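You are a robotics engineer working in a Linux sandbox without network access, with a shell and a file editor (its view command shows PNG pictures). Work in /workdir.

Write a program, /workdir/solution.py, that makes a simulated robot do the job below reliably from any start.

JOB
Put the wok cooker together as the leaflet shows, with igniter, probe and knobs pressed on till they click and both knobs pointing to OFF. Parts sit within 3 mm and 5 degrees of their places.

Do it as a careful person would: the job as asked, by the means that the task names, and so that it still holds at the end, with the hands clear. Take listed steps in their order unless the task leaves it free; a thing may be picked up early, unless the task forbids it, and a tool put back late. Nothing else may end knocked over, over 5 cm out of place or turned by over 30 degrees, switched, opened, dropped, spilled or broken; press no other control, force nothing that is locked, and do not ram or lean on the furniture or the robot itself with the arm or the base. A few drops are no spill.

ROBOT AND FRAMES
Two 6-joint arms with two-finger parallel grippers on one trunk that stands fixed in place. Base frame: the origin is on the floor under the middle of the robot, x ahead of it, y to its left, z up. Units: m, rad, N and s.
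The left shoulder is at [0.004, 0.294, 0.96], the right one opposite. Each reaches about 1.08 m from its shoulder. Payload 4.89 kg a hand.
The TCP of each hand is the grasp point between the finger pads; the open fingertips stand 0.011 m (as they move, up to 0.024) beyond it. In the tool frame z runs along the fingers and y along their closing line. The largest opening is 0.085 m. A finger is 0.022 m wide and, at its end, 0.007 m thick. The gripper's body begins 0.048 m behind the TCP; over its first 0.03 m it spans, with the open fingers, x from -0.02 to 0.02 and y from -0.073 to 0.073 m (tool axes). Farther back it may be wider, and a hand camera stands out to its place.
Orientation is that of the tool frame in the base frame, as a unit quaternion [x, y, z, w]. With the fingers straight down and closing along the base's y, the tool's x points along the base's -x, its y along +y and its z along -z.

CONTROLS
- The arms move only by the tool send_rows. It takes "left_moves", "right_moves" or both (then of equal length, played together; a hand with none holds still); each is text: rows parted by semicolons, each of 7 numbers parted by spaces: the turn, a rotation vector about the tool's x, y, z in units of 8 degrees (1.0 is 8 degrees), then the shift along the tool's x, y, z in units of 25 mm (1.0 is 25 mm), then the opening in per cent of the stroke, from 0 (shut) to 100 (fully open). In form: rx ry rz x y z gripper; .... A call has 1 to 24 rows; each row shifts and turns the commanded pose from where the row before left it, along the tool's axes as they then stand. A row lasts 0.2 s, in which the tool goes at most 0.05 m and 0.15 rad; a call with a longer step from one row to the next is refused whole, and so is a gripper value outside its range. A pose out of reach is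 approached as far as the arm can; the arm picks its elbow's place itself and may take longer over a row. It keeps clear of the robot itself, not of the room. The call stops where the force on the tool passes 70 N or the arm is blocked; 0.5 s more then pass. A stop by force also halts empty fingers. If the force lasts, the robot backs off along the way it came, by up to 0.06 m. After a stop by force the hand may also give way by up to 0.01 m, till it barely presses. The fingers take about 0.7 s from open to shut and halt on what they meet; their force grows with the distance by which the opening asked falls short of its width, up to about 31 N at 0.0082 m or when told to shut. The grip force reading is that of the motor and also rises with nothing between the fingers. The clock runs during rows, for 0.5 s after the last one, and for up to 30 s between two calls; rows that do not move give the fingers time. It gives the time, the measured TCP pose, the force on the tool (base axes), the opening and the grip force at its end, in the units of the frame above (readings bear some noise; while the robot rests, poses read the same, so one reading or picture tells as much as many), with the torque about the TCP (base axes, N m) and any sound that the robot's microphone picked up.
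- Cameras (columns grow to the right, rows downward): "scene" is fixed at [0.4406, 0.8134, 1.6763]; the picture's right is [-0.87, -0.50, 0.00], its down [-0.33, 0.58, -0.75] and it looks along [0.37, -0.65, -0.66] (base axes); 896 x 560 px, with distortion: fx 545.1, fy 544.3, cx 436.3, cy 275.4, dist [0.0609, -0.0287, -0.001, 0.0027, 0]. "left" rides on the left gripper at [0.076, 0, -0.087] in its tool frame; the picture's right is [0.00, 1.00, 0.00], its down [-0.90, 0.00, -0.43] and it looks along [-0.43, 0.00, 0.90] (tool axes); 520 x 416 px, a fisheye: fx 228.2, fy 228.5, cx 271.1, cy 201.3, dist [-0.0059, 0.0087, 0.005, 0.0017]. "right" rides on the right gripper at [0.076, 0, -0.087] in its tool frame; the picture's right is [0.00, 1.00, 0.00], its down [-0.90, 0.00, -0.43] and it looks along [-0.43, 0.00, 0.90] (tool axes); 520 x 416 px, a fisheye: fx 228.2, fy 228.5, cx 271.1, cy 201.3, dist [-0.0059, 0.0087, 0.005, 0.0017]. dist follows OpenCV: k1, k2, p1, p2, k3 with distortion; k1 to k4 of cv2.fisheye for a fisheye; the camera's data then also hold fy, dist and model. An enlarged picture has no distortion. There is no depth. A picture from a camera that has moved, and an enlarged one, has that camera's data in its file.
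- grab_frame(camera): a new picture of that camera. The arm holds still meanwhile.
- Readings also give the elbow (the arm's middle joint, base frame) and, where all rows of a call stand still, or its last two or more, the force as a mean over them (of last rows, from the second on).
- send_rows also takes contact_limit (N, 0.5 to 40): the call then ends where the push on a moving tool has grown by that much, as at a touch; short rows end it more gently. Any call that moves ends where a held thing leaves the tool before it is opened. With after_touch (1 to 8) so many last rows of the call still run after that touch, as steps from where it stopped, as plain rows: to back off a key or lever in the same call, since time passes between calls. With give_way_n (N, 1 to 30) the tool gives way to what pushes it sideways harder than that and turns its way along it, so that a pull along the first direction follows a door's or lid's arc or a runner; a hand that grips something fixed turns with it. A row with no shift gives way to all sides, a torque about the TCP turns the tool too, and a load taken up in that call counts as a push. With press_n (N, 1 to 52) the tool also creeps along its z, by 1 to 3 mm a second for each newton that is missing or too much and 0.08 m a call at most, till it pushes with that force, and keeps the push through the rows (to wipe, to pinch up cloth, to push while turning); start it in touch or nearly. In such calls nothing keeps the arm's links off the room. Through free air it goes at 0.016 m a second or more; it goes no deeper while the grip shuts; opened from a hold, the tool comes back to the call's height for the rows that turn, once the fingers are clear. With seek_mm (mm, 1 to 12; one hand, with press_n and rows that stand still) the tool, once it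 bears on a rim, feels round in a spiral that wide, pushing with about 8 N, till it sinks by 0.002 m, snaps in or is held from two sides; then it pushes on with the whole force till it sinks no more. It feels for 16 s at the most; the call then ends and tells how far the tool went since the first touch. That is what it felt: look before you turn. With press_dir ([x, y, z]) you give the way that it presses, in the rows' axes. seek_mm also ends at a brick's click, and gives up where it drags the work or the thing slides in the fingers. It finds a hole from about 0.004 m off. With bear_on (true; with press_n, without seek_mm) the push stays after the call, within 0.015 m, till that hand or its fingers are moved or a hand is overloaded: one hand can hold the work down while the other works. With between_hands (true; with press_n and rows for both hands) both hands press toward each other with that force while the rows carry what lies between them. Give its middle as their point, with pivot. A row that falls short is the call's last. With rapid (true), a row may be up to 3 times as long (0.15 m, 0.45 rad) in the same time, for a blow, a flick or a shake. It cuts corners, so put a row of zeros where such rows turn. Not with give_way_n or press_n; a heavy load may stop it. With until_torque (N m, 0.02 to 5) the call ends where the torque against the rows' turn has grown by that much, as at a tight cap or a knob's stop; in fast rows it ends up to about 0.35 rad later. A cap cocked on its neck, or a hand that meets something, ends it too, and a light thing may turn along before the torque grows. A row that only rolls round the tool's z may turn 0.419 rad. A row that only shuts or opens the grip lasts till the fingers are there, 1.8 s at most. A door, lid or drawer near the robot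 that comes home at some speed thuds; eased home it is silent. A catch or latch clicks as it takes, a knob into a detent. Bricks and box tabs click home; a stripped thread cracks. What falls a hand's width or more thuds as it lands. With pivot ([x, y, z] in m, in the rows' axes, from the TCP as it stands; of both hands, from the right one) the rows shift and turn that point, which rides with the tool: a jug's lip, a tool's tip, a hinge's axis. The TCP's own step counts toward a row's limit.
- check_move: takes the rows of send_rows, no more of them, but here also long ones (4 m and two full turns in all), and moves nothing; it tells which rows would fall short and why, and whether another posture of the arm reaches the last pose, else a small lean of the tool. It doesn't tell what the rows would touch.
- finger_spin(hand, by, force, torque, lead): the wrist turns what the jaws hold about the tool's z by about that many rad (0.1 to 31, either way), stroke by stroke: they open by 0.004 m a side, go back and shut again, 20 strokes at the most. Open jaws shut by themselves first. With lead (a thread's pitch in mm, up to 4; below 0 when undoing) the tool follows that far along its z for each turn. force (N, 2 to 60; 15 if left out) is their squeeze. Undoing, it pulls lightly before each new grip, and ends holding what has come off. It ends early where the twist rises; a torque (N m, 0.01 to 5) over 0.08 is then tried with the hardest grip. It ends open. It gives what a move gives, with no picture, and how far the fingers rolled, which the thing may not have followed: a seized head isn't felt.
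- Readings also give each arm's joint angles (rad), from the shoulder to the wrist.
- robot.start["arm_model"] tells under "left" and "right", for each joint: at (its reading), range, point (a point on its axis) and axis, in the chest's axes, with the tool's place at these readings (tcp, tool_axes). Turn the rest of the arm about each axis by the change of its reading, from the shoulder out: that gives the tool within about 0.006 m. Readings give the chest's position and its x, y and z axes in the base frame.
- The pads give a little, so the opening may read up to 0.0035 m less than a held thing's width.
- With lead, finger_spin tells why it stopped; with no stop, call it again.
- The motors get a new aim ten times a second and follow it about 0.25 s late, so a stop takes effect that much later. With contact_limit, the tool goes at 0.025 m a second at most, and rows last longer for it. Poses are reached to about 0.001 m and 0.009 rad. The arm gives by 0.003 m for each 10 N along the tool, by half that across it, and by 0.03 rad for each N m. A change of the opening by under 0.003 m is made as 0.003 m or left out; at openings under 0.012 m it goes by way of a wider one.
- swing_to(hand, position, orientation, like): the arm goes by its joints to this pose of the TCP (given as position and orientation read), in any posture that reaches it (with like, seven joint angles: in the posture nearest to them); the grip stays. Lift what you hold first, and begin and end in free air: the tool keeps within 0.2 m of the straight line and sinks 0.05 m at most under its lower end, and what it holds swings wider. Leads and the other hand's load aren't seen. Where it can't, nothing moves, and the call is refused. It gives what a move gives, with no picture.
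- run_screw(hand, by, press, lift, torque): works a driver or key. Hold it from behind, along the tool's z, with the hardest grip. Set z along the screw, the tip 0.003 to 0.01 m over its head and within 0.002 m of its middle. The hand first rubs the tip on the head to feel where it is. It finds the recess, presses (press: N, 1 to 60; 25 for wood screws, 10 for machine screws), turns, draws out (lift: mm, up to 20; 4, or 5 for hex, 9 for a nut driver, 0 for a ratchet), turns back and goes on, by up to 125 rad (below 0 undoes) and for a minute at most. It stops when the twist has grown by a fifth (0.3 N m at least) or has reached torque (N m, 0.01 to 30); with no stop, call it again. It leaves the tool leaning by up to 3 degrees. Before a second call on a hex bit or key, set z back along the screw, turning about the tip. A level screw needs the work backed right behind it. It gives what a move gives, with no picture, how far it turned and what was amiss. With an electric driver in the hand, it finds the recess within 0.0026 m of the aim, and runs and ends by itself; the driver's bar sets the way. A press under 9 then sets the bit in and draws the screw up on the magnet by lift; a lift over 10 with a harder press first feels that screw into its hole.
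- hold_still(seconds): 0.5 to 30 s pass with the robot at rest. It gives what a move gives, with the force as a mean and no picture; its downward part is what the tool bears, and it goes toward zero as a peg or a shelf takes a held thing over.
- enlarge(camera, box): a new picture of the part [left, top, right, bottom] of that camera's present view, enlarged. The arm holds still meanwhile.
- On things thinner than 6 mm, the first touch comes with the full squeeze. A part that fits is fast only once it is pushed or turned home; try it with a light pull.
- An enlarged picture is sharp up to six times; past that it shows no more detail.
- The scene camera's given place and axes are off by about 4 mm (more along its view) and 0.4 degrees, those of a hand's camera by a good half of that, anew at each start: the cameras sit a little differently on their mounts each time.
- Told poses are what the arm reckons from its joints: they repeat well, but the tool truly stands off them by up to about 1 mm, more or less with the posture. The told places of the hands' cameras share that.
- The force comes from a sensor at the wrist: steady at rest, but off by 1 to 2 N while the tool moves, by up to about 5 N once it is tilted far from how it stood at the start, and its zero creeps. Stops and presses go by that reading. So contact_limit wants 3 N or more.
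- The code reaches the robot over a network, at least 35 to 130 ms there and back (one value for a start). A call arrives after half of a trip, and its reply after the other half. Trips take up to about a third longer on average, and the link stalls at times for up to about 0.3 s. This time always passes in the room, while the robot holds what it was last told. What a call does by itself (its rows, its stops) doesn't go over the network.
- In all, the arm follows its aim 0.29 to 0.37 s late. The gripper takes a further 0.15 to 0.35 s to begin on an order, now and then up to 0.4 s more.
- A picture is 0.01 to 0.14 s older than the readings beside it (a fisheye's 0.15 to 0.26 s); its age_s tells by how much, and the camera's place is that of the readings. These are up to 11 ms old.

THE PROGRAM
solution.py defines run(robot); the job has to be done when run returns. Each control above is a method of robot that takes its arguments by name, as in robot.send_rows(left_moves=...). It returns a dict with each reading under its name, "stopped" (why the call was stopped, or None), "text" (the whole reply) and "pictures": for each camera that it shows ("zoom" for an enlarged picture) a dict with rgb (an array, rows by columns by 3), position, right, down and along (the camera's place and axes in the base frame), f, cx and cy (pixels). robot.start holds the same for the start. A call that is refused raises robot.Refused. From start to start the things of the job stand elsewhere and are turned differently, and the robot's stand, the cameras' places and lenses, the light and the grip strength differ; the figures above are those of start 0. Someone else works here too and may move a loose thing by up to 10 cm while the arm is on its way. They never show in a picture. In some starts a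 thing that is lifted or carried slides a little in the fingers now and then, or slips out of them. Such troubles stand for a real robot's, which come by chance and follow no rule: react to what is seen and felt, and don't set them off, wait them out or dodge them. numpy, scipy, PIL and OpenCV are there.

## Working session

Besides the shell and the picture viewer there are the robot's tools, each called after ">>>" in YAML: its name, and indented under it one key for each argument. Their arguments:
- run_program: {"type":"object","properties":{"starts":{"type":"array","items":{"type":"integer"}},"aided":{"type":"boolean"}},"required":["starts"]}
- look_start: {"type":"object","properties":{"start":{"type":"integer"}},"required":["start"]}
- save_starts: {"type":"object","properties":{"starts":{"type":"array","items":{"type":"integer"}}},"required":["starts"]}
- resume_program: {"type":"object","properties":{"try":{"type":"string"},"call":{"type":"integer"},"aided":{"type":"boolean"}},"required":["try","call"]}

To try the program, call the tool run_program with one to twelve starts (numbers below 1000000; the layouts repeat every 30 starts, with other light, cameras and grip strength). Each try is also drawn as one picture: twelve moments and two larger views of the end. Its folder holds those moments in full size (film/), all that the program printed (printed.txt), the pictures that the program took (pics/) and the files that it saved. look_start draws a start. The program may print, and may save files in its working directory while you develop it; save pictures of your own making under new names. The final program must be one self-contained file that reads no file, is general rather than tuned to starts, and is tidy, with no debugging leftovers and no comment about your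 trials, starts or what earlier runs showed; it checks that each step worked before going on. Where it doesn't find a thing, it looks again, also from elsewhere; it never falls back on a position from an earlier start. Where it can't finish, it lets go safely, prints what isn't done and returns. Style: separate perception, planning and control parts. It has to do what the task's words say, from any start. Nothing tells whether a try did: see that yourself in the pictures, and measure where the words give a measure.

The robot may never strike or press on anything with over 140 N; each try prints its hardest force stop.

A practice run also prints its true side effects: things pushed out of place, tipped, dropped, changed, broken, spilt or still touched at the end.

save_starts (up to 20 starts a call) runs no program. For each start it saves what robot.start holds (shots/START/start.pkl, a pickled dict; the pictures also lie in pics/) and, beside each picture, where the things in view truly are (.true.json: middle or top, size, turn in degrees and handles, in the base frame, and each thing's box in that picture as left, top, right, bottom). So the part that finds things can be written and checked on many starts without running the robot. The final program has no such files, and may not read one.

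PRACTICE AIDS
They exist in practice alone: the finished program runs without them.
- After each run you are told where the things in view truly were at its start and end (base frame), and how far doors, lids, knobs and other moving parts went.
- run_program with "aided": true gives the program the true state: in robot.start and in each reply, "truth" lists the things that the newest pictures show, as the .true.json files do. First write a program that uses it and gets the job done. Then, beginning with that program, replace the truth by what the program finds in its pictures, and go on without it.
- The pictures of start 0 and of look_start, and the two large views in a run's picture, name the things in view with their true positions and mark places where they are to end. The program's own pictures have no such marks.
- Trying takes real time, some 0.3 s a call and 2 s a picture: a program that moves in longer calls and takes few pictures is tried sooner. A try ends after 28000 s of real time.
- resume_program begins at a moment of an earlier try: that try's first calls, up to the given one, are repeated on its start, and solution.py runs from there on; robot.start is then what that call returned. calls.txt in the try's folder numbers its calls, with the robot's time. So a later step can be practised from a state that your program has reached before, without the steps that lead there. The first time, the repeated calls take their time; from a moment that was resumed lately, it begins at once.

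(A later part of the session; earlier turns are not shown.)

```bash
cd /workdir && cat src/27_kinds.py src/37_tracking.py
```

```text
# ======================================================================================
# Models: how each kind of part looks, rests, is gripped and is seated
# ======================================================================================

PAD_HALF, PAD_HOLD = 11 * MM, 5 * MM  # half a pad's width; how far behind its tip it mostly bears
LEANS = (0, 12, -12, 24, -24, 36, -36, 48, -48, 60, -60)


@dataclass
class Grip:
    tool: np.ndarray  # the tool's pose in the part's frame
    width: float
    cost: float


def grip_at(point, approach, closing, width, cost, across=0.0, behind=0.0):
    """Both ways round of a grip that has a given place of the pad (across it, behind its tip) at a point."""
    for side in (1, -1):
        R = np.column_stack([side * np.cross(closing, approach), side * closing, approach])
        offset = np.array([side * across, 0, fingertip(width) - behind])
        yield Grip(pose(R, point - R @ offset), width, cost)


def leaning_pad(lean, lowest, top):
    """For a pad that leans about y and reaches down to lowest (mm): its approach, its tip's height, and the x,
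    counted from its tip's middle, of points spread over the share of it that lies below top (mm)."""
    approach = turn(EY * lean) @ -UP
    pad = lattice(spaced(-PAD_HALF, PAD_HALF, 0.5 * MM), spaced(-0.03, 0, 0.5 * MM)).reshape(-1, 2)
    pad = pad @ [np.cross(EY, approach), approach]
    height = lowest * MM - pad[:, 2].min()
    return approach, height, pad[pad[:, 2] + height < top * MM, 0]


def top_grips(width, lowest, top, leans=LEANS, cost=0.0, heading=0):
    """Grips from above across the middle of a part, closing along its y turned by heading (mm, degrees)."""
    R = turn(UP * heading * DEG)
    for lean in np.array(leans) * DEG:
        approach, height, engaged = leaning_pad(lean, lowest, top)
        yield from grip_at(R @ [-engaged.mean(), 0, height], R @ approach, R @ EY, width * MM, cost + 0.5 * lean ** 2)


def wall_grips(inner, outer, lowest, top):
    """Grips from above on a ring's wall (mm)."""
    for lean in np.array(LEANS[:7]) * DEG:
        approach, height, engaged = leaning_pad(lean, lowest, top)
        face = np.sqrt((inner * MM) ** 2 - (np.ptp(engaged) / 2) ** 2)
        point = np.array([-(engaged.min() + engaged.max()) / 2, (face + outer * MM) / 2, height])
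        yield from grip_at(point, approach, EY, outer * MM - face, 0.9 * lean ** 2)


def plug_grips():
    """Across the sleeve, mostly slanting between side and tip, so that one grip serves it lying and standing;
    from its tip; and end to end, for one that lies against something."""
    for slant in np.array([-45, -30, -15, 0, 15, 25, 35, 45, 55]) * DEG:
        along = 1.7 * MM + 2 * PAD_HALF * np.cos(slant) if slant > 0 else -13 * MM * np.sin(slant)
        approach = -np.cos(slant) * EX - np.sin(slant) * UP
        yield from grip_at(np.array([-5.3 * MM, 0, along]), approach, EY, 14 * MM, 0.3, PAD_HALF if slant > 0 else -PAD_HALF)
    yield from top_grips(14, 4, 19.7, (0, 15, 30))
    for across in (0, 7, -7):
        yield from grip_at(np.array([-4.5, 0, 13.85]) * MM, -EX, UP, 27.7 * MM, 1.0, across * MM)


def support_grips():
    """On the blade, above the foot or along the arm; lying on its back, by the arm's end; on its side, across the post."""
    for (x, z, behind), leans, cost in (((4, 46, 12), np.arange(-75, 76, 12.5), 0), ((32, 53, 7), (25, 37.5, 50, 62.5), 1)):
        for lean in np.array(leans) * DEG:
            for grip in grip_at(np.array([x, 0, z]) * MM, turn(EY * lean) @ -UP, EY, 12 * MM, cost + 0.5 * lean ** 2,
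                                behind=behind * MM):
                grip.cost += 0.7 * (grip.tool[0, 0] > 0)  # from that side the arm hides the foot from the camera
                yield grip
    for lean in np.arange(85, 165, 15) * DEG:
        yield from grip_at(np.array([42, 0, 52]) * MM, turn(EY * lean) @ -UP, EY, 12 * MM, 1.0, behind=8 * MM)
    slant = turn(EY * 9.85 * DEG)
    for lean, z in ((42, 26), (50, 27.5), (60, 29), (70, 30), (90, 31), (110, 35), (130, 40)):
        for side in (1, -1):
            point = np.array([0.174 * z - 5.3, side * (5 - PAD_HALF / MM * abs(np.cos(lean * DEG))), z]) * MM
            yield from grip_at(point, slant @ turn(EX * side * lean * DEG) @ -UP, slant @ EX, 30 * MM, 1.0)


@dataclass(eq=False)
class Kind:
    name: str
    shape: Shape
    colour: object   # its likeness function; None for bare steel, which is found by its edges alone
    rests: tuple     # attitudes in which it may lie, as rotation vectors in degrees
    grips: list
    round: bool = True
    spots: tuple = ()  # (colour, points in mm) that tell it from similar things
    sides: tuple = ()  # the attitudes besides upright in which it may be put down, on its way to being turned upright

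    def shows_heading(self, poses):
        """Whether its spots, if it has any, face up."""
        return (poses[..., 2, 2] > 0.3) | (not self.spots)


def knob_grips():
    """On the bar; across the skirt for one that has tipped over."""
    yield from (*top_grips(13.7, 9.5, 23.8), *top_grips(13.7, 14, 23.8, cost=0.6), *top_grips(35.4, 11, 23.8, cost=0.5, heading=90))
    for closing, leans in ((EX, range(75, 286, 15)), (EY, (75, 95, 120, -75, -95, -120))):
        for lean in leans:
            yield from grip_at(4.5 * MM * UP, turn(closing * lean * DEG) @ -UP, closing, 38 * MM, 1.0, behind=7 * MM)


def across_grips(width, lowest, top):
    """Across a round part; the shallower grips serve where the deep ones lack room."""
    return [grip for k, low in enumerate(lowest) for grip in top_grips(width, low, top, cost=0.7 * k)]


def underside_grips(width, height, lowest, top):
    """Across a round part that lies upside down; from the slanting ones the hand can swing it over (mm)."""
    flip = pose(turn(EX * np.pi), height * MM * UP)
    return [Grip(flip @ grip.tool, grip.width, 1.0) for grip in top_grips(width, lowest, top, (0, 25, 40, 47, 61))]


def both_ways(axis, degrees):
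    return tuple(tuple(sign * degrees * axis) for sign in (1, -1))


UPRIGHT, ON_SIDE, UPSIDE_DOWN = (0, 0, 0), (0, 90, 0), (180, 0, 0)
SUPPORT_SIDES = ((0, -103.5, 0), *both_ways(EX, 94.5))
KNOB_SIDES = (*both_ways(EX, 126.7), *both_ways(EY, 94.6))
IGNITER = Kind("igniter", PLUG, white, (ON_SIDE, UPRIGHT), list(plug_grips()), sides=(ON_SIDE,))
PROBE = Kind("flame probe", PLUG, copper, (ON_SIDE, UPRIGHT), list(plug_grips()), sides=(ON_SIDE,))
DRIP_BOWL = Kind("drip bowl", BOWL, None, (UPRIGHT,), list(wall_grips(82.9, 86, 6.8, 15.7)))
SMALL_CROWN = Kind("brass crown", BRASS_CROWN, brass, (UPRIGHT, (0, 30, 0), ON_SIDE),
                   across_grips(38, (7, 13), 21.6) + underside_grips(38, 21.6, 5, 21.6), sides=(ON_SIDE, (0, 25, 0)))
LARGE_CROWN = Kind("grey crown", GREY_CROWN, None, (UPRIGHT,), list(wall_grips(38.2, 57, 8, 19.6)))
FLAME_CAP = Kind("flame cap", CAP, black, (UPRIGHT, (0, 28, 0), UPSIDE_DOWN),
                 across_grips(39, (5, 8), 13.8) + underside_grips(39, 16, 1.7, 9.2), sides=((0, 73, 0), UPSIDE_DOWN))
FLAME_RING = Kind("flame ring", RING, black, (UPRIGHT,), list(wall_grips(40, 61.4, 5.5, 11.6)))
FINGER = Kind("support finger", SUPPORT, black, (UPRIGHT, (0, 48, 0), *SUPPORT_SIDES), list(support_grips()),
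              round=False, sides=SUPPORT_SIDES)
GAS_KNOB = Kind("knob", KNOB, black, (UPRIGHT, *both_ways(EX, 30), *both_ways(EY, 30), *KNOB_SIDES, UPSIDE_DOWN),
                list(knob_grips()), round=False, spots=((white, [(x, 0, 24) for x in (2, 6, 10, 15)]),),
                sides=(*KNOB_SIDES, *both_ways(EX, 35), *both_ways(EY, 30)))


@dataclass(eq=False)
class Seat:
    kind: Kind
    place: np.ndarray  # the part's pose in the cooker's frame
    entry: float       # over how many mm it is guided on its way down
    clicks: bool = False
    host: Kind = None  # the part that bears it, if the cooker itself does not
    drop: float = 0.0  # by how many mm the fingers may meet the host before the part does


LEAFLET = (
    [Seat(IGNITER, on_cooker(0, PIN_Y, STEP_Z), 12, True), Seat(PROBE, on_cooker(0, -PIN_Y, STEP_Z), 12, True)],
    [Seat(DRIP_BOWL, on_cooker(), 12)],
    [Seat(SMALL_CROWN, on_cooker(z=STEP_Z), 12), Seat(LARGE_CROWN, on_cooker(z=12), 5)],
    [Seat(FLAME_CAP, on_cooker(z=32), 6.8, host=SMALL_CROWN, drop=1),
     Seat(FLAME_RING, on_cooker(z=25.6), 6, host=LARGE_CROWN, drop=3)],
    [Seat(FINGER, on_cooker(yaw=yaw) @ on_cooker(SOCKET_R, yaw=180), 9) for yaw in SOCKET_YAWS],
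    [Seat(GAS_KNOB, on_cooker(STEM_X, side * STEM_Y), 14, True) for side in (1, -1)],
)
def nearest_equivalent(kind, T, like):
    """The pose T, for a round part spun about its axis to come nearest to another pose."""
    return pose(turn_onto(like[:3, 2], T[:3, 2]) @ like[:3, :3], T[:3, 3]) if kind.round else T


def mismatch(kind, A, B):
    """By how far and by what angle two poses of a part differ."""
    A = nearest_equivalent(kind, A, B)
    return (np.linalg.norm(apply(A, kind.shape.middle) - apply(B, kind.shape.middle)),
            np.linalg.norm(turn_vector(A[:3, :3] @ B[:3, :3].T)))


def best_fit(fits):
    return max(fits, key=lambda fit: fit.quality)


def refit_resting(scene, part, views):
    """Fit a part that is expected to rest about where it was last seen."""
    axis = abs(part.pose[2, 2])
    lean = 0.01 if axis > 0.998 or part.kind.shape is PLUG and axis < 0.1 else 0.05
    spread = ((6 * MM, 6 * MM, 0.7 * MM), (lean, lean, 0.15))
    return best_fit(fit_part(part.kind, shifted(part.pose, np.array(offset) * MM), views, scene, (3, 2, 1.2, 0.8),
                             spread, [part], prior=part.pose, density=140)
                    for offset in ((0, 0, 0), (3, 0, 0), (-3, 0, 0), (0, 3, 0), (0, -3, 0)))


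def tip_settled(scene, part, views):
    """The pose of a lying plug, or that pose end for end if its seam and tip then fit the views better."""
    axis = part.pose[:3, 2]
    flipped = turned_about(part.pose, turn(np.pi * unit(UP - axis[2] * axis)), apply(part.pose, 10 * MM * UP))
    lean = 0.002 if abs(axis[2]) < 0.05 else 0.1
    return best_fit(fit_part(part.kind, shifted(T, axis * slide * MM), views, scene, (2.5, 1.5, 0.8),
                             (4 * MM, (lean, lean, 0.1)), [part], density=140)
                    for T in (part.pose, flipped) for slide in (-2, 0, 2)).pose


def ports_show(T, views):
    """How clearly the brass crown at pose T shows its row of 18 flame ports."""
    angles = np.arange(0, 360, 2) * DEG
    normals = turn(np.outer(angles, UP)) @ EX
    points, total = apply(T, (19 * normals + 16.7 * UP) * MM), 0
    for view in views:
        pixels = view.project(points)[0]
        facing = ramp(np.sum(normals @ T[:3, :3].T * unit(view.eye - points), 1), 0.1, 0.4) * view.shows(pixels)
        shade = np.log(view.sample(view.smooth, pixels)[:, 0] + 20)
        total += abs(np.sum(facing * (shade - ndimage.uniform_filter1d(shade, 10, mode="wrap")) * np.exp(18j * angles)))
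    return total


def top_settled(part, views):
    """The pose of the brass crown, or that pose upside down if its flame ports show at the other end."""
    flipped = part.pose @ pose(turn(EX * np.pi), 2 * BRASS_CROWN.middle)
    return max(part.pose, flipped, key=lambda T: ports_show(T, views) + 0.3 * T[2, 2])


def centred_between_pads(held, grip):
    """The part's pose in the tool frame once the pads have shut on it and have squared it up."""
    ideal = inverse(grip.tool)
    pads = np.array([0, 0, fingertip(grip.width) - PAD_HOLD])
    swing = turn_vector(held[:3, :3] @ ideal[:3, :3].T) * EY
    slide = (apply(held @ grip.tool, pads) - pads) * [1, 0, 1]
    return shifted(turned_about(ideal, turn(swing), pads), slide)


def fit_held(kind, held, view):
    """Fit a part in the hand, where it may have slid between the pads; held is its expected pose in the tool frame."""
    tool, opening = view.hand
    pads = np.array([0, 0, fingertip(opening) - PAD_HOLD])
    sag = 0.05 if kind.shape.radius > 0.055 and kind.round else 0.01  # a ring gripped by its wall hangs a little
    down, random = unit(-tool[2, :3] * [1, 0, 1]), np.random.default_rng(0)

    def fit_from(T, slide=2 * MM, play=0.07):
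        return fit_pose(kind.shape, tool @ T, [view], np.array([2.5, 1.6, 1, 0.7]) * MM,
                        ((slide, 0.4 * MM, slide), (sag, play, 0.015)), axes=tool[:3, :3],
                        about=apply(inverse(held), pads), density=140)

    def jolted(T, size):
        shift, swing = size * random.normal(size=(2, 3)) * [[3 * MM, 0, 3 * MM], [sag, 0.07, 0]]
        return shifted(turned_about(T, turn(swing), pads), shift)

    def credit(fit):
        distance, angle = mismatch(kind, fit.pose, tool @ held)
        return fit.quality - 15 * distance - 1.5 * angle

    firm = fit_from(held, 0.7 * MM, 0.02)
    starts = [jolted(shifted(held, drop * MM * down), size) for drop in (-3, 0, 4, 8) for size in 3 * (0.5, 1, 1.5, 2)]
    slid = max(map(fit_from, starts), key=credit)
    for size in (1, 0.7, 0.4):
        slid = max([slid] + [fit_from(jolted(inverse(tool) @ slid.pose, size)) for _ in range(12)], key=credit)
    return slid if credit(slid) > 1.1 * credit(firm) + 0.03 else firm


def fit_assembly(scene, views, place, left_out=()):
    """Fit the cooker, with the parts that are seated close to a place; the other parts may hide some of it."""
    solids, blockers = list(COOKER.solids), []
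    for part in scene.parts:
        if part.seat and part not in left_out and np.linalg.norm(part.pose[:2, 3] - place[:2]) < 0.04:
            solids += [solid.placed(part.seat.place) for solid in part.kind.shape.solids]
        elif np.linalg.norm(part.middle - scene.middle) < 0.25:
            blockers.append((part.kind.shape, part.pose))
    spread = ((2.5 * MM, 2.5 * MM, 0.6 * MM), (0.003, 0.003, 0.006))
    return fit_pose(Shape(solids, COOKER.marks), scene.cooker, views, np.array([4, 2.5, 1.5, 0.8]) * MM, spread,
                    about=apply(inverse(scene.cooker), place), blockers=blockers, density=600)


def refit_cooker(scene, views):
    """Fit the cooker where it was or, if it has been slid over the counter, anywhere around."""
    blockers = [(part.kind.shape, part.pose) for part in scene.parts]

    def fit_from(T, hidden=()):
        return fit_pose(COOKER, T, views, np.array([6, 3, 2, 1]) * MM, ((0.02, 0.02, 1e-4), (1e-4, 1e-4, 0.1)),
                        blockers=hidden, density=200)

    fit = fit_from(scene.cooker, blockers)
    if fit.support > COOKER_SUPPORT or not views:
        return fit
    shifts = lattice(*2 * [np.arange(-0.11, 0.11, 0.005)], [0]).reshape(-1, 3)
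    turned = [turned_about(scene.cooker, turn(UP * yaw * DEG), scene.middle) for yaw in range(-30, 31, 3)]
    poses = [poses_from(T[:3, :3], T[:3, 3] + shifts) for T in turned]
    scores = np.concatenate([edge_match(COOKER, batch, views, 3 * MM) for batch in poses])
    poses = np.concatenate(poses)
    rival = best_fit(fit_from(poses[i]) for i in distinct(COOKER, poses, scores, 10, 0.01))
    return rival if rival.support > 1.3 * fit.support else fit


def registered(scene, view, place, left_out):
    """The view with its camera moved so that the cooker shows in it just where the scene has it."""
    moved = copy.copy(view)
    moved.clear = view.clear
    moved.camera = scene.cooker @ inverse(fit_assembly(scene, [view], place, left_out).pose) @ view.camera
    return moved


def fit_seated(scene, part, target, views):
    """Fit a part that should sit at the target, but may ride up on one side."""
    shape, blockers = part.kind.shape, [thing for thing in scene.things(part) if thing[0] not in BOARDS]

    def fit_from(T):
        return fit_pose(shape, T, views, np.array([3, 2, 1.2, 0.8]) * MM, (2 * MM, 0.06), blockers=blockers, density=160)

    sides = turn(np.outer(np.arange(8), UP) * 45 * DEG) @ EX
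    rivals = [shifted(turned_about(target, turn(np.cross(side, UP) * rise / shape.radius), apply(target, shape.middle)),
                      rise * UP + side * shift * MM) for side in sides for rise, shift in ((3 * MM, -3), (3 * MM, 3))]
    home, astray = fit_from(target), best_fit(map(fit_from, rivals))
    return astray if astray.quality > 1.1 * home.quality + 0.03 else home
```

```bash
cd /workdir && cat src/60_job.py
```

```text
# ======================================================================================
# The job: looking for things, handling them, and going through the leaflet
# ======================================================================================

class Lookout:
    """Keeps the scene up to date by looking at it."""

    SURVEY_SIGHTS = ((0, 90), (-70, 58), (0, 52), (70, 58))  # azimuth and elevation in degrees
    CLOSE_SIGHTS = ((-55, 62), (0, 88), (55, 62))
    CHECK_SIGHTS = ((-50, 56), (50, 56))
    BOARD_LOADS = ([DRIP_BOWL, LARGE_CROWN, SMALL_CROWN, PROBE, IGNITER],
                   [FLAME_RING, FLAME_CAP] + 4 * [FINGER] + 2 * [GAS_KNOB])

    def __init__(self, rig, scene):
        self.rig, self.scene = rig, scene
        self.traces = []  # places where parts went missing
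        self.decoys = []  # (kind, place) of look-alikes met in the present search
        self.unfound = 0  # how many parts the last hunt left missing
        self.hunts_in_vain = 0

    def side_middle(self, sign):
        return self.scene.middle + [-0.08, 0.33 * sign, -0.045]

    def settle_cooker(self, first_view):
        scene = self.scene
        views = [first_view] + self.rig.views_of(scene.middle, 0.19, 0.3, [(-10, 65)])
        fit = fit_pose(COOKER, scene.cooker, views, np.array([6, 3, 2, 1]) * MM, (0.02, (0.002, 0.002, 0.1)), density=200)
        dev_fit("cooker", COOKER, fit, views)  #DEV
        scene.cooker = fit.pose

    def follow_cooker(self):
        """See whether the cooker still stands where it did."""
        scene = self.scene
        views = self.rig.views_of(scene.middle, 0.25, 0.33, [(0, 72)])
        fit = refit_cooker(scene, views)
        dev_fit("follow", COOKER, fit, views, scene.cooker)  #DEV
        if fit.support > 0.7 * COOKER_SUPPORT and pose_steps(np.array([fit.pose, scene.cooker]), 0.15)[0] > 2 * MM:
            scene.move_cooker(fit.pose)

    def survey(self, sign):
        """Look over the counter on one side of the cooker for the board there and the parts that belong to it."""
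        scene = self.scene
        corners = scene.middle + np.array([(-0.28, 0.1 * sign, 0), (0.2, 0.62 * sign, 0)])
        low, high = corners.min(0), corners.max(0)
        views = self.rig.views_of(self.side_middle(sign), 0.24, 0.4, [(sign * a, e) for a, e in self.SURVEY_SIGHTS])
        board = find_board(scene, views, low, high) if len(views) > 1 else None
        if board:
            scene.boards[board[0]] = board[1].pose
            missing = scene.missing()
            wanted = [kind for kind in dict.fromkeys(self.BOARD_LOADS[BOARDS.index(board[0])])
                      for _ in range(missing.count(kind))]
            search = Search(scene, views, low, high, (scene.counter, scene.counter + BOARD_HEIGHT), decoys=self.decoys)
            dev_found("left" if sign > 0 else "right", search.find(wanted, SUSPECT_MERIT), views, scene)  #DEV
            self.confirm(search, wanted, scene.loose(), SURE_MERIT)

    def confirm(self, search, wanted, found, sure=np.inf):
        """Look closely at finds whose merit is not sure, and search the same views again for those that prove false."""
        for _ in range(3):
            doubtful = [part for part in found if part.merit < sure and not part.inspected]
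            for part in doubtful:
                if part in self.scene.parts and not self.inspect(part, doubted=True):
                    self.decoys.append((part.kind, part.middle))
            wanted = [kind for kind in self.scene.missing() if kind in wanted]
            if not doubtful or not wanted:
                break
            found = search.find(wanted, SUSPECT_MERIT)

    def inspect(self, part, doubted=False):
        """Find a part anew from close by; gives whether one of its kind is there. If not, it is dropped from the scene."""
        scene, middle, radius = self.scene, part.middle, part.kind.shape.radius + 0.035
        views = self.rig.views_of(middle, radius, 0.2, self.CLOSE_SIGHTS)
        if len(views) < 2:
            part.inspected = True
            return True
        scene.parts.remove(part)
        low, high = middle - radius, middle + radius
        found = Search(scene, views, low, high, scene.levels(low, high), [part]).find([part.kind], CLOSE_MERIT)
        if not found:  # its colour may blend with the ground, yet its outline still show
            fit = fit_seated(scene, part, part.pose, views)
            found = [Part(part.kind, fit.pose)] if fit.contour > 0.55 and not scene.occupied(part.kind, fit.pose) else []
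            scene.parts += found
        for new in found:
            new.inspected = True
            if new.kind.shape is PLUG and new.pose[2, 2] < 0.8:
                new.pose = tip_settled(scene, new, views)
            elif new.kind is SMALL_CROWN:
                new.pose = top_settled(new, views)
        dev_found("inspect", found, views, scene)  #DEV
        if not found and not doubted:
            self.traces.append(middle)
        return bool(found)

    def lose(self, part, place):
        self.scene.parts.remove(part)
        self.traces.append(place)

    def comb(self, centre, radius, sights):
        """Search a region for all missing parts; known ones that are not where they were are missing too."""
        scene = self.scene
        views = self.rig.views_of(centre, radius, 0.16 + radius, sights)
        if len(views) < 2:
            return
        for part in scene.loose():
            if np.abs(part.middle - centre)[:2].max() < 0.8 * radius and refit_resting(scene, part, views).contour < 0.2:
                scene.parts.remove(part)
        low, high, wanted = centre - 1.1 * radius, centre + 1.1 * radius, scene.missing()
        search = Search(scene, views, low, high, scene.levels(low, high), decoys=self.decoys)
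        found = search.find(wanted, SUSPECT_MERIT)
        dev_found("comb", found, views, scene)  #DEV
        self.confirm(search, wanted, found)

    def hunt(self):
        """Look for missing parts: on boards not yet seen, where they went missing, then all over counter and cooker."""
        scene, self.decoys = self.scene, []
        for sign in (-1, 1):
            if not any(sign * (T[1, 3] - scene.middle[1]) > 0 for T in scene.boards.values()):
                self.survey(sign)
        regions = [(place * [1, 1, 0] + min(place[2], scene.cooker[2, 3]) * UP, 0.14) for place in self.traces[::-1][:2]]
        wide = [(self.side_middle(sign), 0.26) for sign in (1, -1)] + [(scene.middle + [-0.06, 0, 0], 0.23)]
        near = [(self.side_middle(sign) + [x, y, 0], 0.14) for sign in (1, -1) for x in (-0.1, 0.1) for y in (-0.12, 0.12)]
        lead = regions[0][0] if regions else self.side_middle(1 if set(scene.missing()) & set(self.BOARD_LOADS[0]) else -1)
        for group in (wide, near):
            regions += sorted(group, key=lambda region: np.linalg.norm(region[0] - lead))
        swing = (0, 25, -25)[self.hunts_in_vain % 3]
        for centre, radius in regions:
            if scene.missing():
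                self.comb(centre, radius, [(swing - 45, 60), (0, 88), (swing + 45, 60)] + [(swing, 48)] * (radius > 0.2))
        self.traces, self.unfound = [], len(scene.missing())
        self.hunts_in_vain += bool(scene.missing())

    def check(self, parts):
        """Gives those of some seated parts that do not sit right, at a first look and at a closer one."""
        return [part for part in self.astray(parts, self.CHECK_SIGHTS) if self.astray([part], self.CLOSE_SIGHTS)]

    def astray(self, parts, sights):
        """Those of some seated parts that views from several sides show off their places."""
        scene = self.scene
        centre = np.mean([part.middle for part in parts], axis=0)
        radius = max(np.linalg.norm(part.middle - centre) + part.kind.shape.radius for part in parts) + 0.025
        views = self.rig.views_of(centre, radius, 0.15 + 0.7 * radius, sights)
        if not views:
            return []
        dev_fit("cooker check", COOKER, Fit(scene.cooker), views, scene.cooker)  #DEV
        views, wrong = [registered(scene, view, centre, parts) for view in views], []
        for part in parts:
            target = nearest_equivalent(part.kind, scene.cooker @ part.seat.place, part.pose)
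            fit = fit_seated(scene, part, target, views)
            dev_fit("check " + part.kind.name, part.kind.shape, fit, views, target)  #DEV
            distance, angle = mismatch(part.kind, fit.pose, target)
            marked = not part.kind.spots or spot_match(part.kind.spots, fit.pose[None], views, 1.5 * MM)[0] > 0.3
            if fit.contour < 0.25 or distance > (4 if part.seat.clicks else 2.6) * MM or angle > 4.3 * DEG or not marked:
                wrong.append(part)
        return wrong


class Handler:
    """Carries one part at a time."""

    def __init__(self, rig, scene, lookout):
        self.rig, self.scene, self.lookout, self.planner = rig, scene, lookout, rig.planner

    def carry(self, move):
        """Make a planned move; after any trouble the hand is empty and the scene is brought up to date."""
        arm = self.rig.arms[move.side]
        try:
            self.pick_up(arm, move)
            self.put_down(arm, move, move.target, move.seat)
        except Trouble:
            self.planner.setbacks.append((move.part.kind, arm.side, move.source @ move.grip.tool))
            if self.rig.load:
                self.give_back(arm, move)
            raise

    def close_in(self, arm, part, tool, opening):
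        """Bring the hand before a part and sight it; gives the tool pose, put right for where the part is seen."""
        roomy = np.isfinite(self.planner.crowding(backed_off(tool)[None], STROKE, self.scene.things())[0])
        arm.opening = STROKE if roomy else opening
        self.rig.travel(arm, backed_off(tool))
        view = arm.look(part.middle, part.kind.shape.radius + 0.015)
        fit = refit_resting(self.scene, part, [view])
        dev_fit("pick " + part.kind.name, part.kind.shape, fit, [view], part.pose)  #DEV
        distance, angle = mismatch(part.kind, fit.pose, part.pose)
        if fit.contour < 0.3 or distance > 5 * MM or angle > 12 * DEG:
            self.lookout.inspect(part)
            raise Trouble(f"the {part.kind.name} is not as it was seen")
        expected, part.pose = part.pose, nearest_equivalent(part.kind, fit.pose, part.pose)
        return part.pose @ inverse(expected) @ tool

    def nudge(self, nudge):
        arm, part, before = self.rig.arms[nudge.side], nudge.part, nudge.part.middle
        tool = self.close_in(arm, part, nudge.tool, nudge.opening)
        arm.set_opening(nudge.opening)
        arm.glide(backed_off(tool, 0.02))
        if arm.feel(backed_off(tool, -4 * MM * nudge.rolls), 12 * MM, 5) == nudge.rolls:
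            dev_note(f"touch off {((arm.tool - tool)[:3, 3] * 1000).round(1)}")  #DEV
            start = shifted(arm.aim, -2.2 * MM * nudge.rolls * UP)
            arm.send(arm.line(start, 1 * MM) + arm.line(shifted(start, nudge.stroke), 2.5 * MM, start), True,
                     contact_limit=22 if nudge.rolls else 12)
            part.pose = shifted(part.pose, nudge.shift)
        arm.send(arm.line(shifted(backed_off(arm.aim, 8 * MM), -2 * MM * unit(nudge.stroke) * (not nudge.rolls)), 1.5 * MM))
        arm.glide(backed_off(arm.aim))
        dev_note(f"expected {part.middle.round(3)}")  #DEV
        self.lookout.inspect(part)
        if any(other.kind is part.kind and np.linalg.norm(other.middle - before) < 4 * MM for other in self.scene.parts):
            self.planner.setbacks.append((part.kind, arm.side, tool))
            raise Trouble(f"the {part.kind.name} did not shift")

    def pick_up(self, arm, move):
        part, grip = move.part, move.grip
        part.pose = move.source
        tool = self.close_in(arm, part, part.pose @ grip.tool, grip.width + 2 * move.gap)
        arm.opening = grip.width + 2 * move.gap
        arm.glide(backed_off(tool, 0.035))
        if arm.feel(tool, 6 * MM) and np.linalg.norm(arm.tool[:3, 3] - tool[:3, 3]) > 3 * MM:
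            self.withdraw(arm, part, f"the fingers met something at the {part.kind.name}")
        arm.set_opening(0)
        dev_note(f"grip {grip.width * 1000:.1f} reads {arm.width * 1000:.1f}")  #DEV
        if not self.holds(arm, grip):
            arm.set_opening(max(arm.width, grip.width) + 2 * move.gap)
            self.withdraw(arm, part, f"the grip on the {part.kind.name} failed")
        self.rig.load = part, centred_between_pads(inverse(arm.tool) @ part.pose, grip)
        arm.glide(shifted(arm.aim, LIFT * UP))

    @staticmethod
    def holds(arm, grip):
        return arm.width > 1 * MM and abs(arm.width - grip.width) < 4 * MM

    def withdraw(self, arm, part, why):
        arm.glide(backed_off(arm.aim))
        self.lookout.inspect(part)
        raise Trouble(why)

    def line_up(self, arm, move, target, seat):
        """Sight the held part and its place, and bring it above that; gives the part's pose at the place."""
        part, held = self.rig.load
        kind = part.kind
        aside = 0.028 if seat and kind.shape.radius < 0.055 else 0
        self.rig.travel(arm, self.planner.sighting(arm.side, target @ inverse(held), arm.width, self.rig.load, aside))
        if not self.holds(arm, move.grip):
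            raise Trouble(f"the {kind.name} has left the hand")
        middles = apply(np.array([arm.tool @ held, target]), kind.shape.middle[None])[:, 0]
        view = arm.look(middles.mean(0), max(kind.shape.radius + 0.03, 0.065))
        fit = fit_held(kind, held, view)
        dev_fit("held " + kind.name, kind.shape, fit, [view], arm.tool @ held)  #DEV
        part.pose = nearest_equivalent(kind, fit.pose, arm.tool @ held)
        held = inverse(arm.tool) @ part.pose
        self.rig.load = part, held
        if seat:
            assembly = fit_assembly(self.scene, [view], target[:3, 3])
            dev_fit("assembly", COOKER, assembly, [view], self.scene.cooker)  #DEV
            target = nearest_equivalent(kind, assembly.pose @ seat.place, target)
        above = shifted(target @ inverse(held), ((seat.entry if seat else 0) + 12) * MM * UP)
        level = shifted(above, (arm.aim[2, 3] - above[2, 3]) * UP)
        arm.follow(np.array([arm.aim] + arm.line(level, 0.005) + arm.line(above, 0.005, level)))
        return target

    def insert(self, arm, target, seat):
        """Lower the held part into its seat, and press it if it has to click; gives whether it found the way in."""
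        goal, entry = target @ inverse(self.rig.load[1]), seat.entry * MM

        def left():
            dev_note(f"off {((arm.tool - goal)[:3, 3] * 1000).round(1)}")  #DEV
            return arm.tool[2, 3] - goal[2, 3] - seat.drop * MM

        arm.clicked, unloaded = False, arm.force
        enough = entry / 2 + 1 * MM if seat.clicks else 2.5 * MM
        arm.feel(shifted(goal, -5 * MM * UP), entry + 8 * MM, 9)
        if left() > enough and seat.clicks:
            arm.press(8, goal[2, 3] + enough, unloaded)
        if left() > enough:
            arm.seek()
        if left() > max(entry / 2 + seat.clicks * 1.5 * MM, 2.5 * MM):
            return False
        if seat.clicks:
            arm.press(34, min(goal[2, 3] - 2.5 * MM, arm.tool[2, 3] - 3.5 * MM), unloaded)
            if not arm.clicked:
                self.planner.setbacks.append((seat.kind, arm.side, goal))
                self.let_go(arm, shifted(target, 2 * MM * UP), None)
                raise Trouble(f"the {seat.kind.name} did not click")
        return True

    def put_down(self, arm, move, target, seat):
        part = move.part
        for _ in range(2):
            target = self.line_up(arm, move, target, seat)
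            if not seat:
                arm.feel(shifted(target @ inverse(self.rig.load[1]), -6 * MM * UP), 12 * MM)
            if not seat or self.insert(arm, target, seat):
                break
            if not self.holds(arm, move.grip):
                raise Trouble(f"the {part.kind.name} has left the hand")
            arm.glide(shifted(arm.aim, (seat.entry + 12) * MM * UP))
        else:
            self.planner.setbacks.append((part.kind, arm.side, target @ move.grip.tool))
            raise Trouble(f"the {part.kind.name} did not go into its place")
        self.let_go(arm, target, seat)
        if seat and seat.clicks and not arm.clicked:
            part.seat = None

    def let_go(self, arm, T, seat):
        """Open the hand on the held part, which then stands at pose T, and draw back."""
        part = self.rig.load[0]
        arm.set_opening(arm.width + 2 * NARROW_GAP + 1 * MM)
        part.pose, part.seat, part.merit, part.inspected, self.rig.load = T, seat, 0, False, None
        arm.glide(backed_off(arm.aim))

    def give_back(self, arm, move):
        """Put the held part back where it came from, or else down where it is; if it has fallen, note where."""
        try:
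            if self.holds(arm, move.grip):
                self.put_down(arm, move, move.source, None)
        except Trouble:
            if self.rig.load and self.holds(arm, move.grip):
                arm.feel(shifted(arm.aim, (self.scene.counter - arm.aim[2, 3]) * UP), 0)
                self.let_go(arm, arm.tool @ self.rig.load[1], None)
        if self.rig.load:
            self.rig.load = None
            self.lookout.lose(move.part, arm.tool[:3, 3])
            arm.glide(shifted(arm.aim, LIFT * UP))


class Job:
    OVERVIEWS = ((0.62, 0.2, -10), (0.62, -0.1, -10), (0.55, 0.35, 10))  # x, y and heading (degrees) of the left hand
    MOST_HUNTS = 4

    def __init__(self, robot):
        self.arms = {side: Arm(robot, side) for side in ("left", "right")}
        self.kinematics = {side: Kinematics(side, robot.start["chest position"]) for side in self.arms}
        self.scene = self.rig = self.lookout = self.handler = None

    def get_bearings(self):
        """Look for the cooker from one place after another, and set up the scene round it."""
        arm = self.arms["left"]
        for x, y, heading in self.OVERVIEWS:
            arm.glide(pose(turn(UP * heading * DEG) @ turn(-EY * 15 * DEG) @ DOWN, [x, y, 1.27]))
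            arm.calibrate()
            view = arm.look(apply(arm.tool, np.array([-0.03, 0, 0.3])), 0.3)
            fit = find_cooker(view, (0.94, 0.96, 0.98))
            if fit and fit.support > COOKER_SUPPORT:
                break
        else:
            raise Trouble("the cooker was not found")
        self.scene = Scene(fit.pose)
        self.rig = Rig(self.arms, Planner(self.scene, self.kinematics))
        self.lookout = Lookout(self.rig, self.scene)
        self.handler = Handler(self.rig, self.scene, self.lookout)
        self.rig.park(self.arms["right"])
        self.rig.active = arm
        self.lookout.settle_cooker(view)

    def open_seats(self, step):
        return [seat for seat in step if not any(part.seat is seat for part in self.scene.parts)]

    def at_hand(self, seats):
        return [part for part in self.scene.loose() if any(part.kind is seat.kind for seat in seats)]

    def advance(self, seats):
        """Make one carry towards filling the seats. A part in an awkward place comes first; of seats alike, the farthest."""
        for part in self.at_hand(seats):
            unsure = part.kind.shape is PLUG or part.pose[2, 2] < 0.99 or part.merit < SURE_MERIT
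            if unsure and not part.inspected and not self.lookout.inspect(part):
                return
        seats = sorted(seats, key=lambda seat: -(self.scene.cooker @ seat.place)[0, 3])
        planner, parts = self.rig.planner, self.at_hand(seats)
        urgent = [part for part in parts if self.scene.at_brink(part) or part in self.scene.lying_on_cooker()]
        for choice in filter(None, (urgent, parts)):
            nudge = planner.best_nudge(choice)
            if nudge:
                dev_note(f"== nudge {nudge.part.kind.name} {nudge.side} {nudge.part.middle.round(3)} {(nudge.shift * 1000).round()} cost {nudge.cost:.1f}")  #DEV
                return self.handler.nudge(nudge)
            move = seats[0].kind is FINGER and planner.best_move(choice, seats[:1]) or planner.best_move(choice, seats)
            if move:
                dev_move(move)  #DEV
                return self.handler.carry(move)
        for part in parts:
            self.lookout.inspect(part)
        raise Trouble("no way was found to bring a part to its place")

    def approve(self, step):
        """Check the seated parts of a step; any that does not sit right counts as loose again."""
        wrong = self.lookout.check([part for part in self.scene.parts if part.seat in step])
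        for part in wrong:
            print(f"The {part.kind.name} does not sit right.")
            part.seat = None
            self.lookout.inspect(part)
        return not wrong

    def complete(self, step):
        """Work at a step of the leaflet till it is seen to be done; gives whether it was."""
        lookout, cooker_in_doubt = self.lookout, step is not LEAFLET[0] and self.open_seats(step)
        for _ in range(5 * len(step) + 8):
            seats = self.open_seats(step)
            try:
                if cooker_in_doubt:
                    lookout.follow_cooker()
                    cooker_in_doubt = False
                if len(self.scene.missing()) > lookout.unfound or seats and not self.at_hand(seats):
                    if lookout.hunts_in_vain == self.MOST_HUNTS:
                        print(f"Not found: {', '.join(kind.name for kind in self.scene.missing())}.")
                        return False
                    lookout.hunt()
                elif seats:
                    self.advance(seats)
                elif self.approve(step):
                    return True
            except Trouble as trouble:
                print(f"Trouble: {trouble}.")
                cooker_in_doubt = True
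        return False

    def run(self):
        done = False
        try:
            self.get_bearings()
            done = all(self.complete(step) for step in LEAFLET + LEAFLET[-3:-1])  # the hand may have upset the last two
            if self.rig.active:
                self.rig.park(self.rig.active)
        except Trouble as trouble:
            print(f"Trouble: {trouble}.")
        undone = [seat.kind.name for step in LEAFLET for seat in (self.open_seats(step) if self.scene else step)]
        print("The cooker is assembled." if done else f"Not done: {', '.join(undone) or 'the last check'}.")


def run(robot):
    dev_run(robot, Job)  #DEV
    return  #DEV
    Job(robot).run()
```

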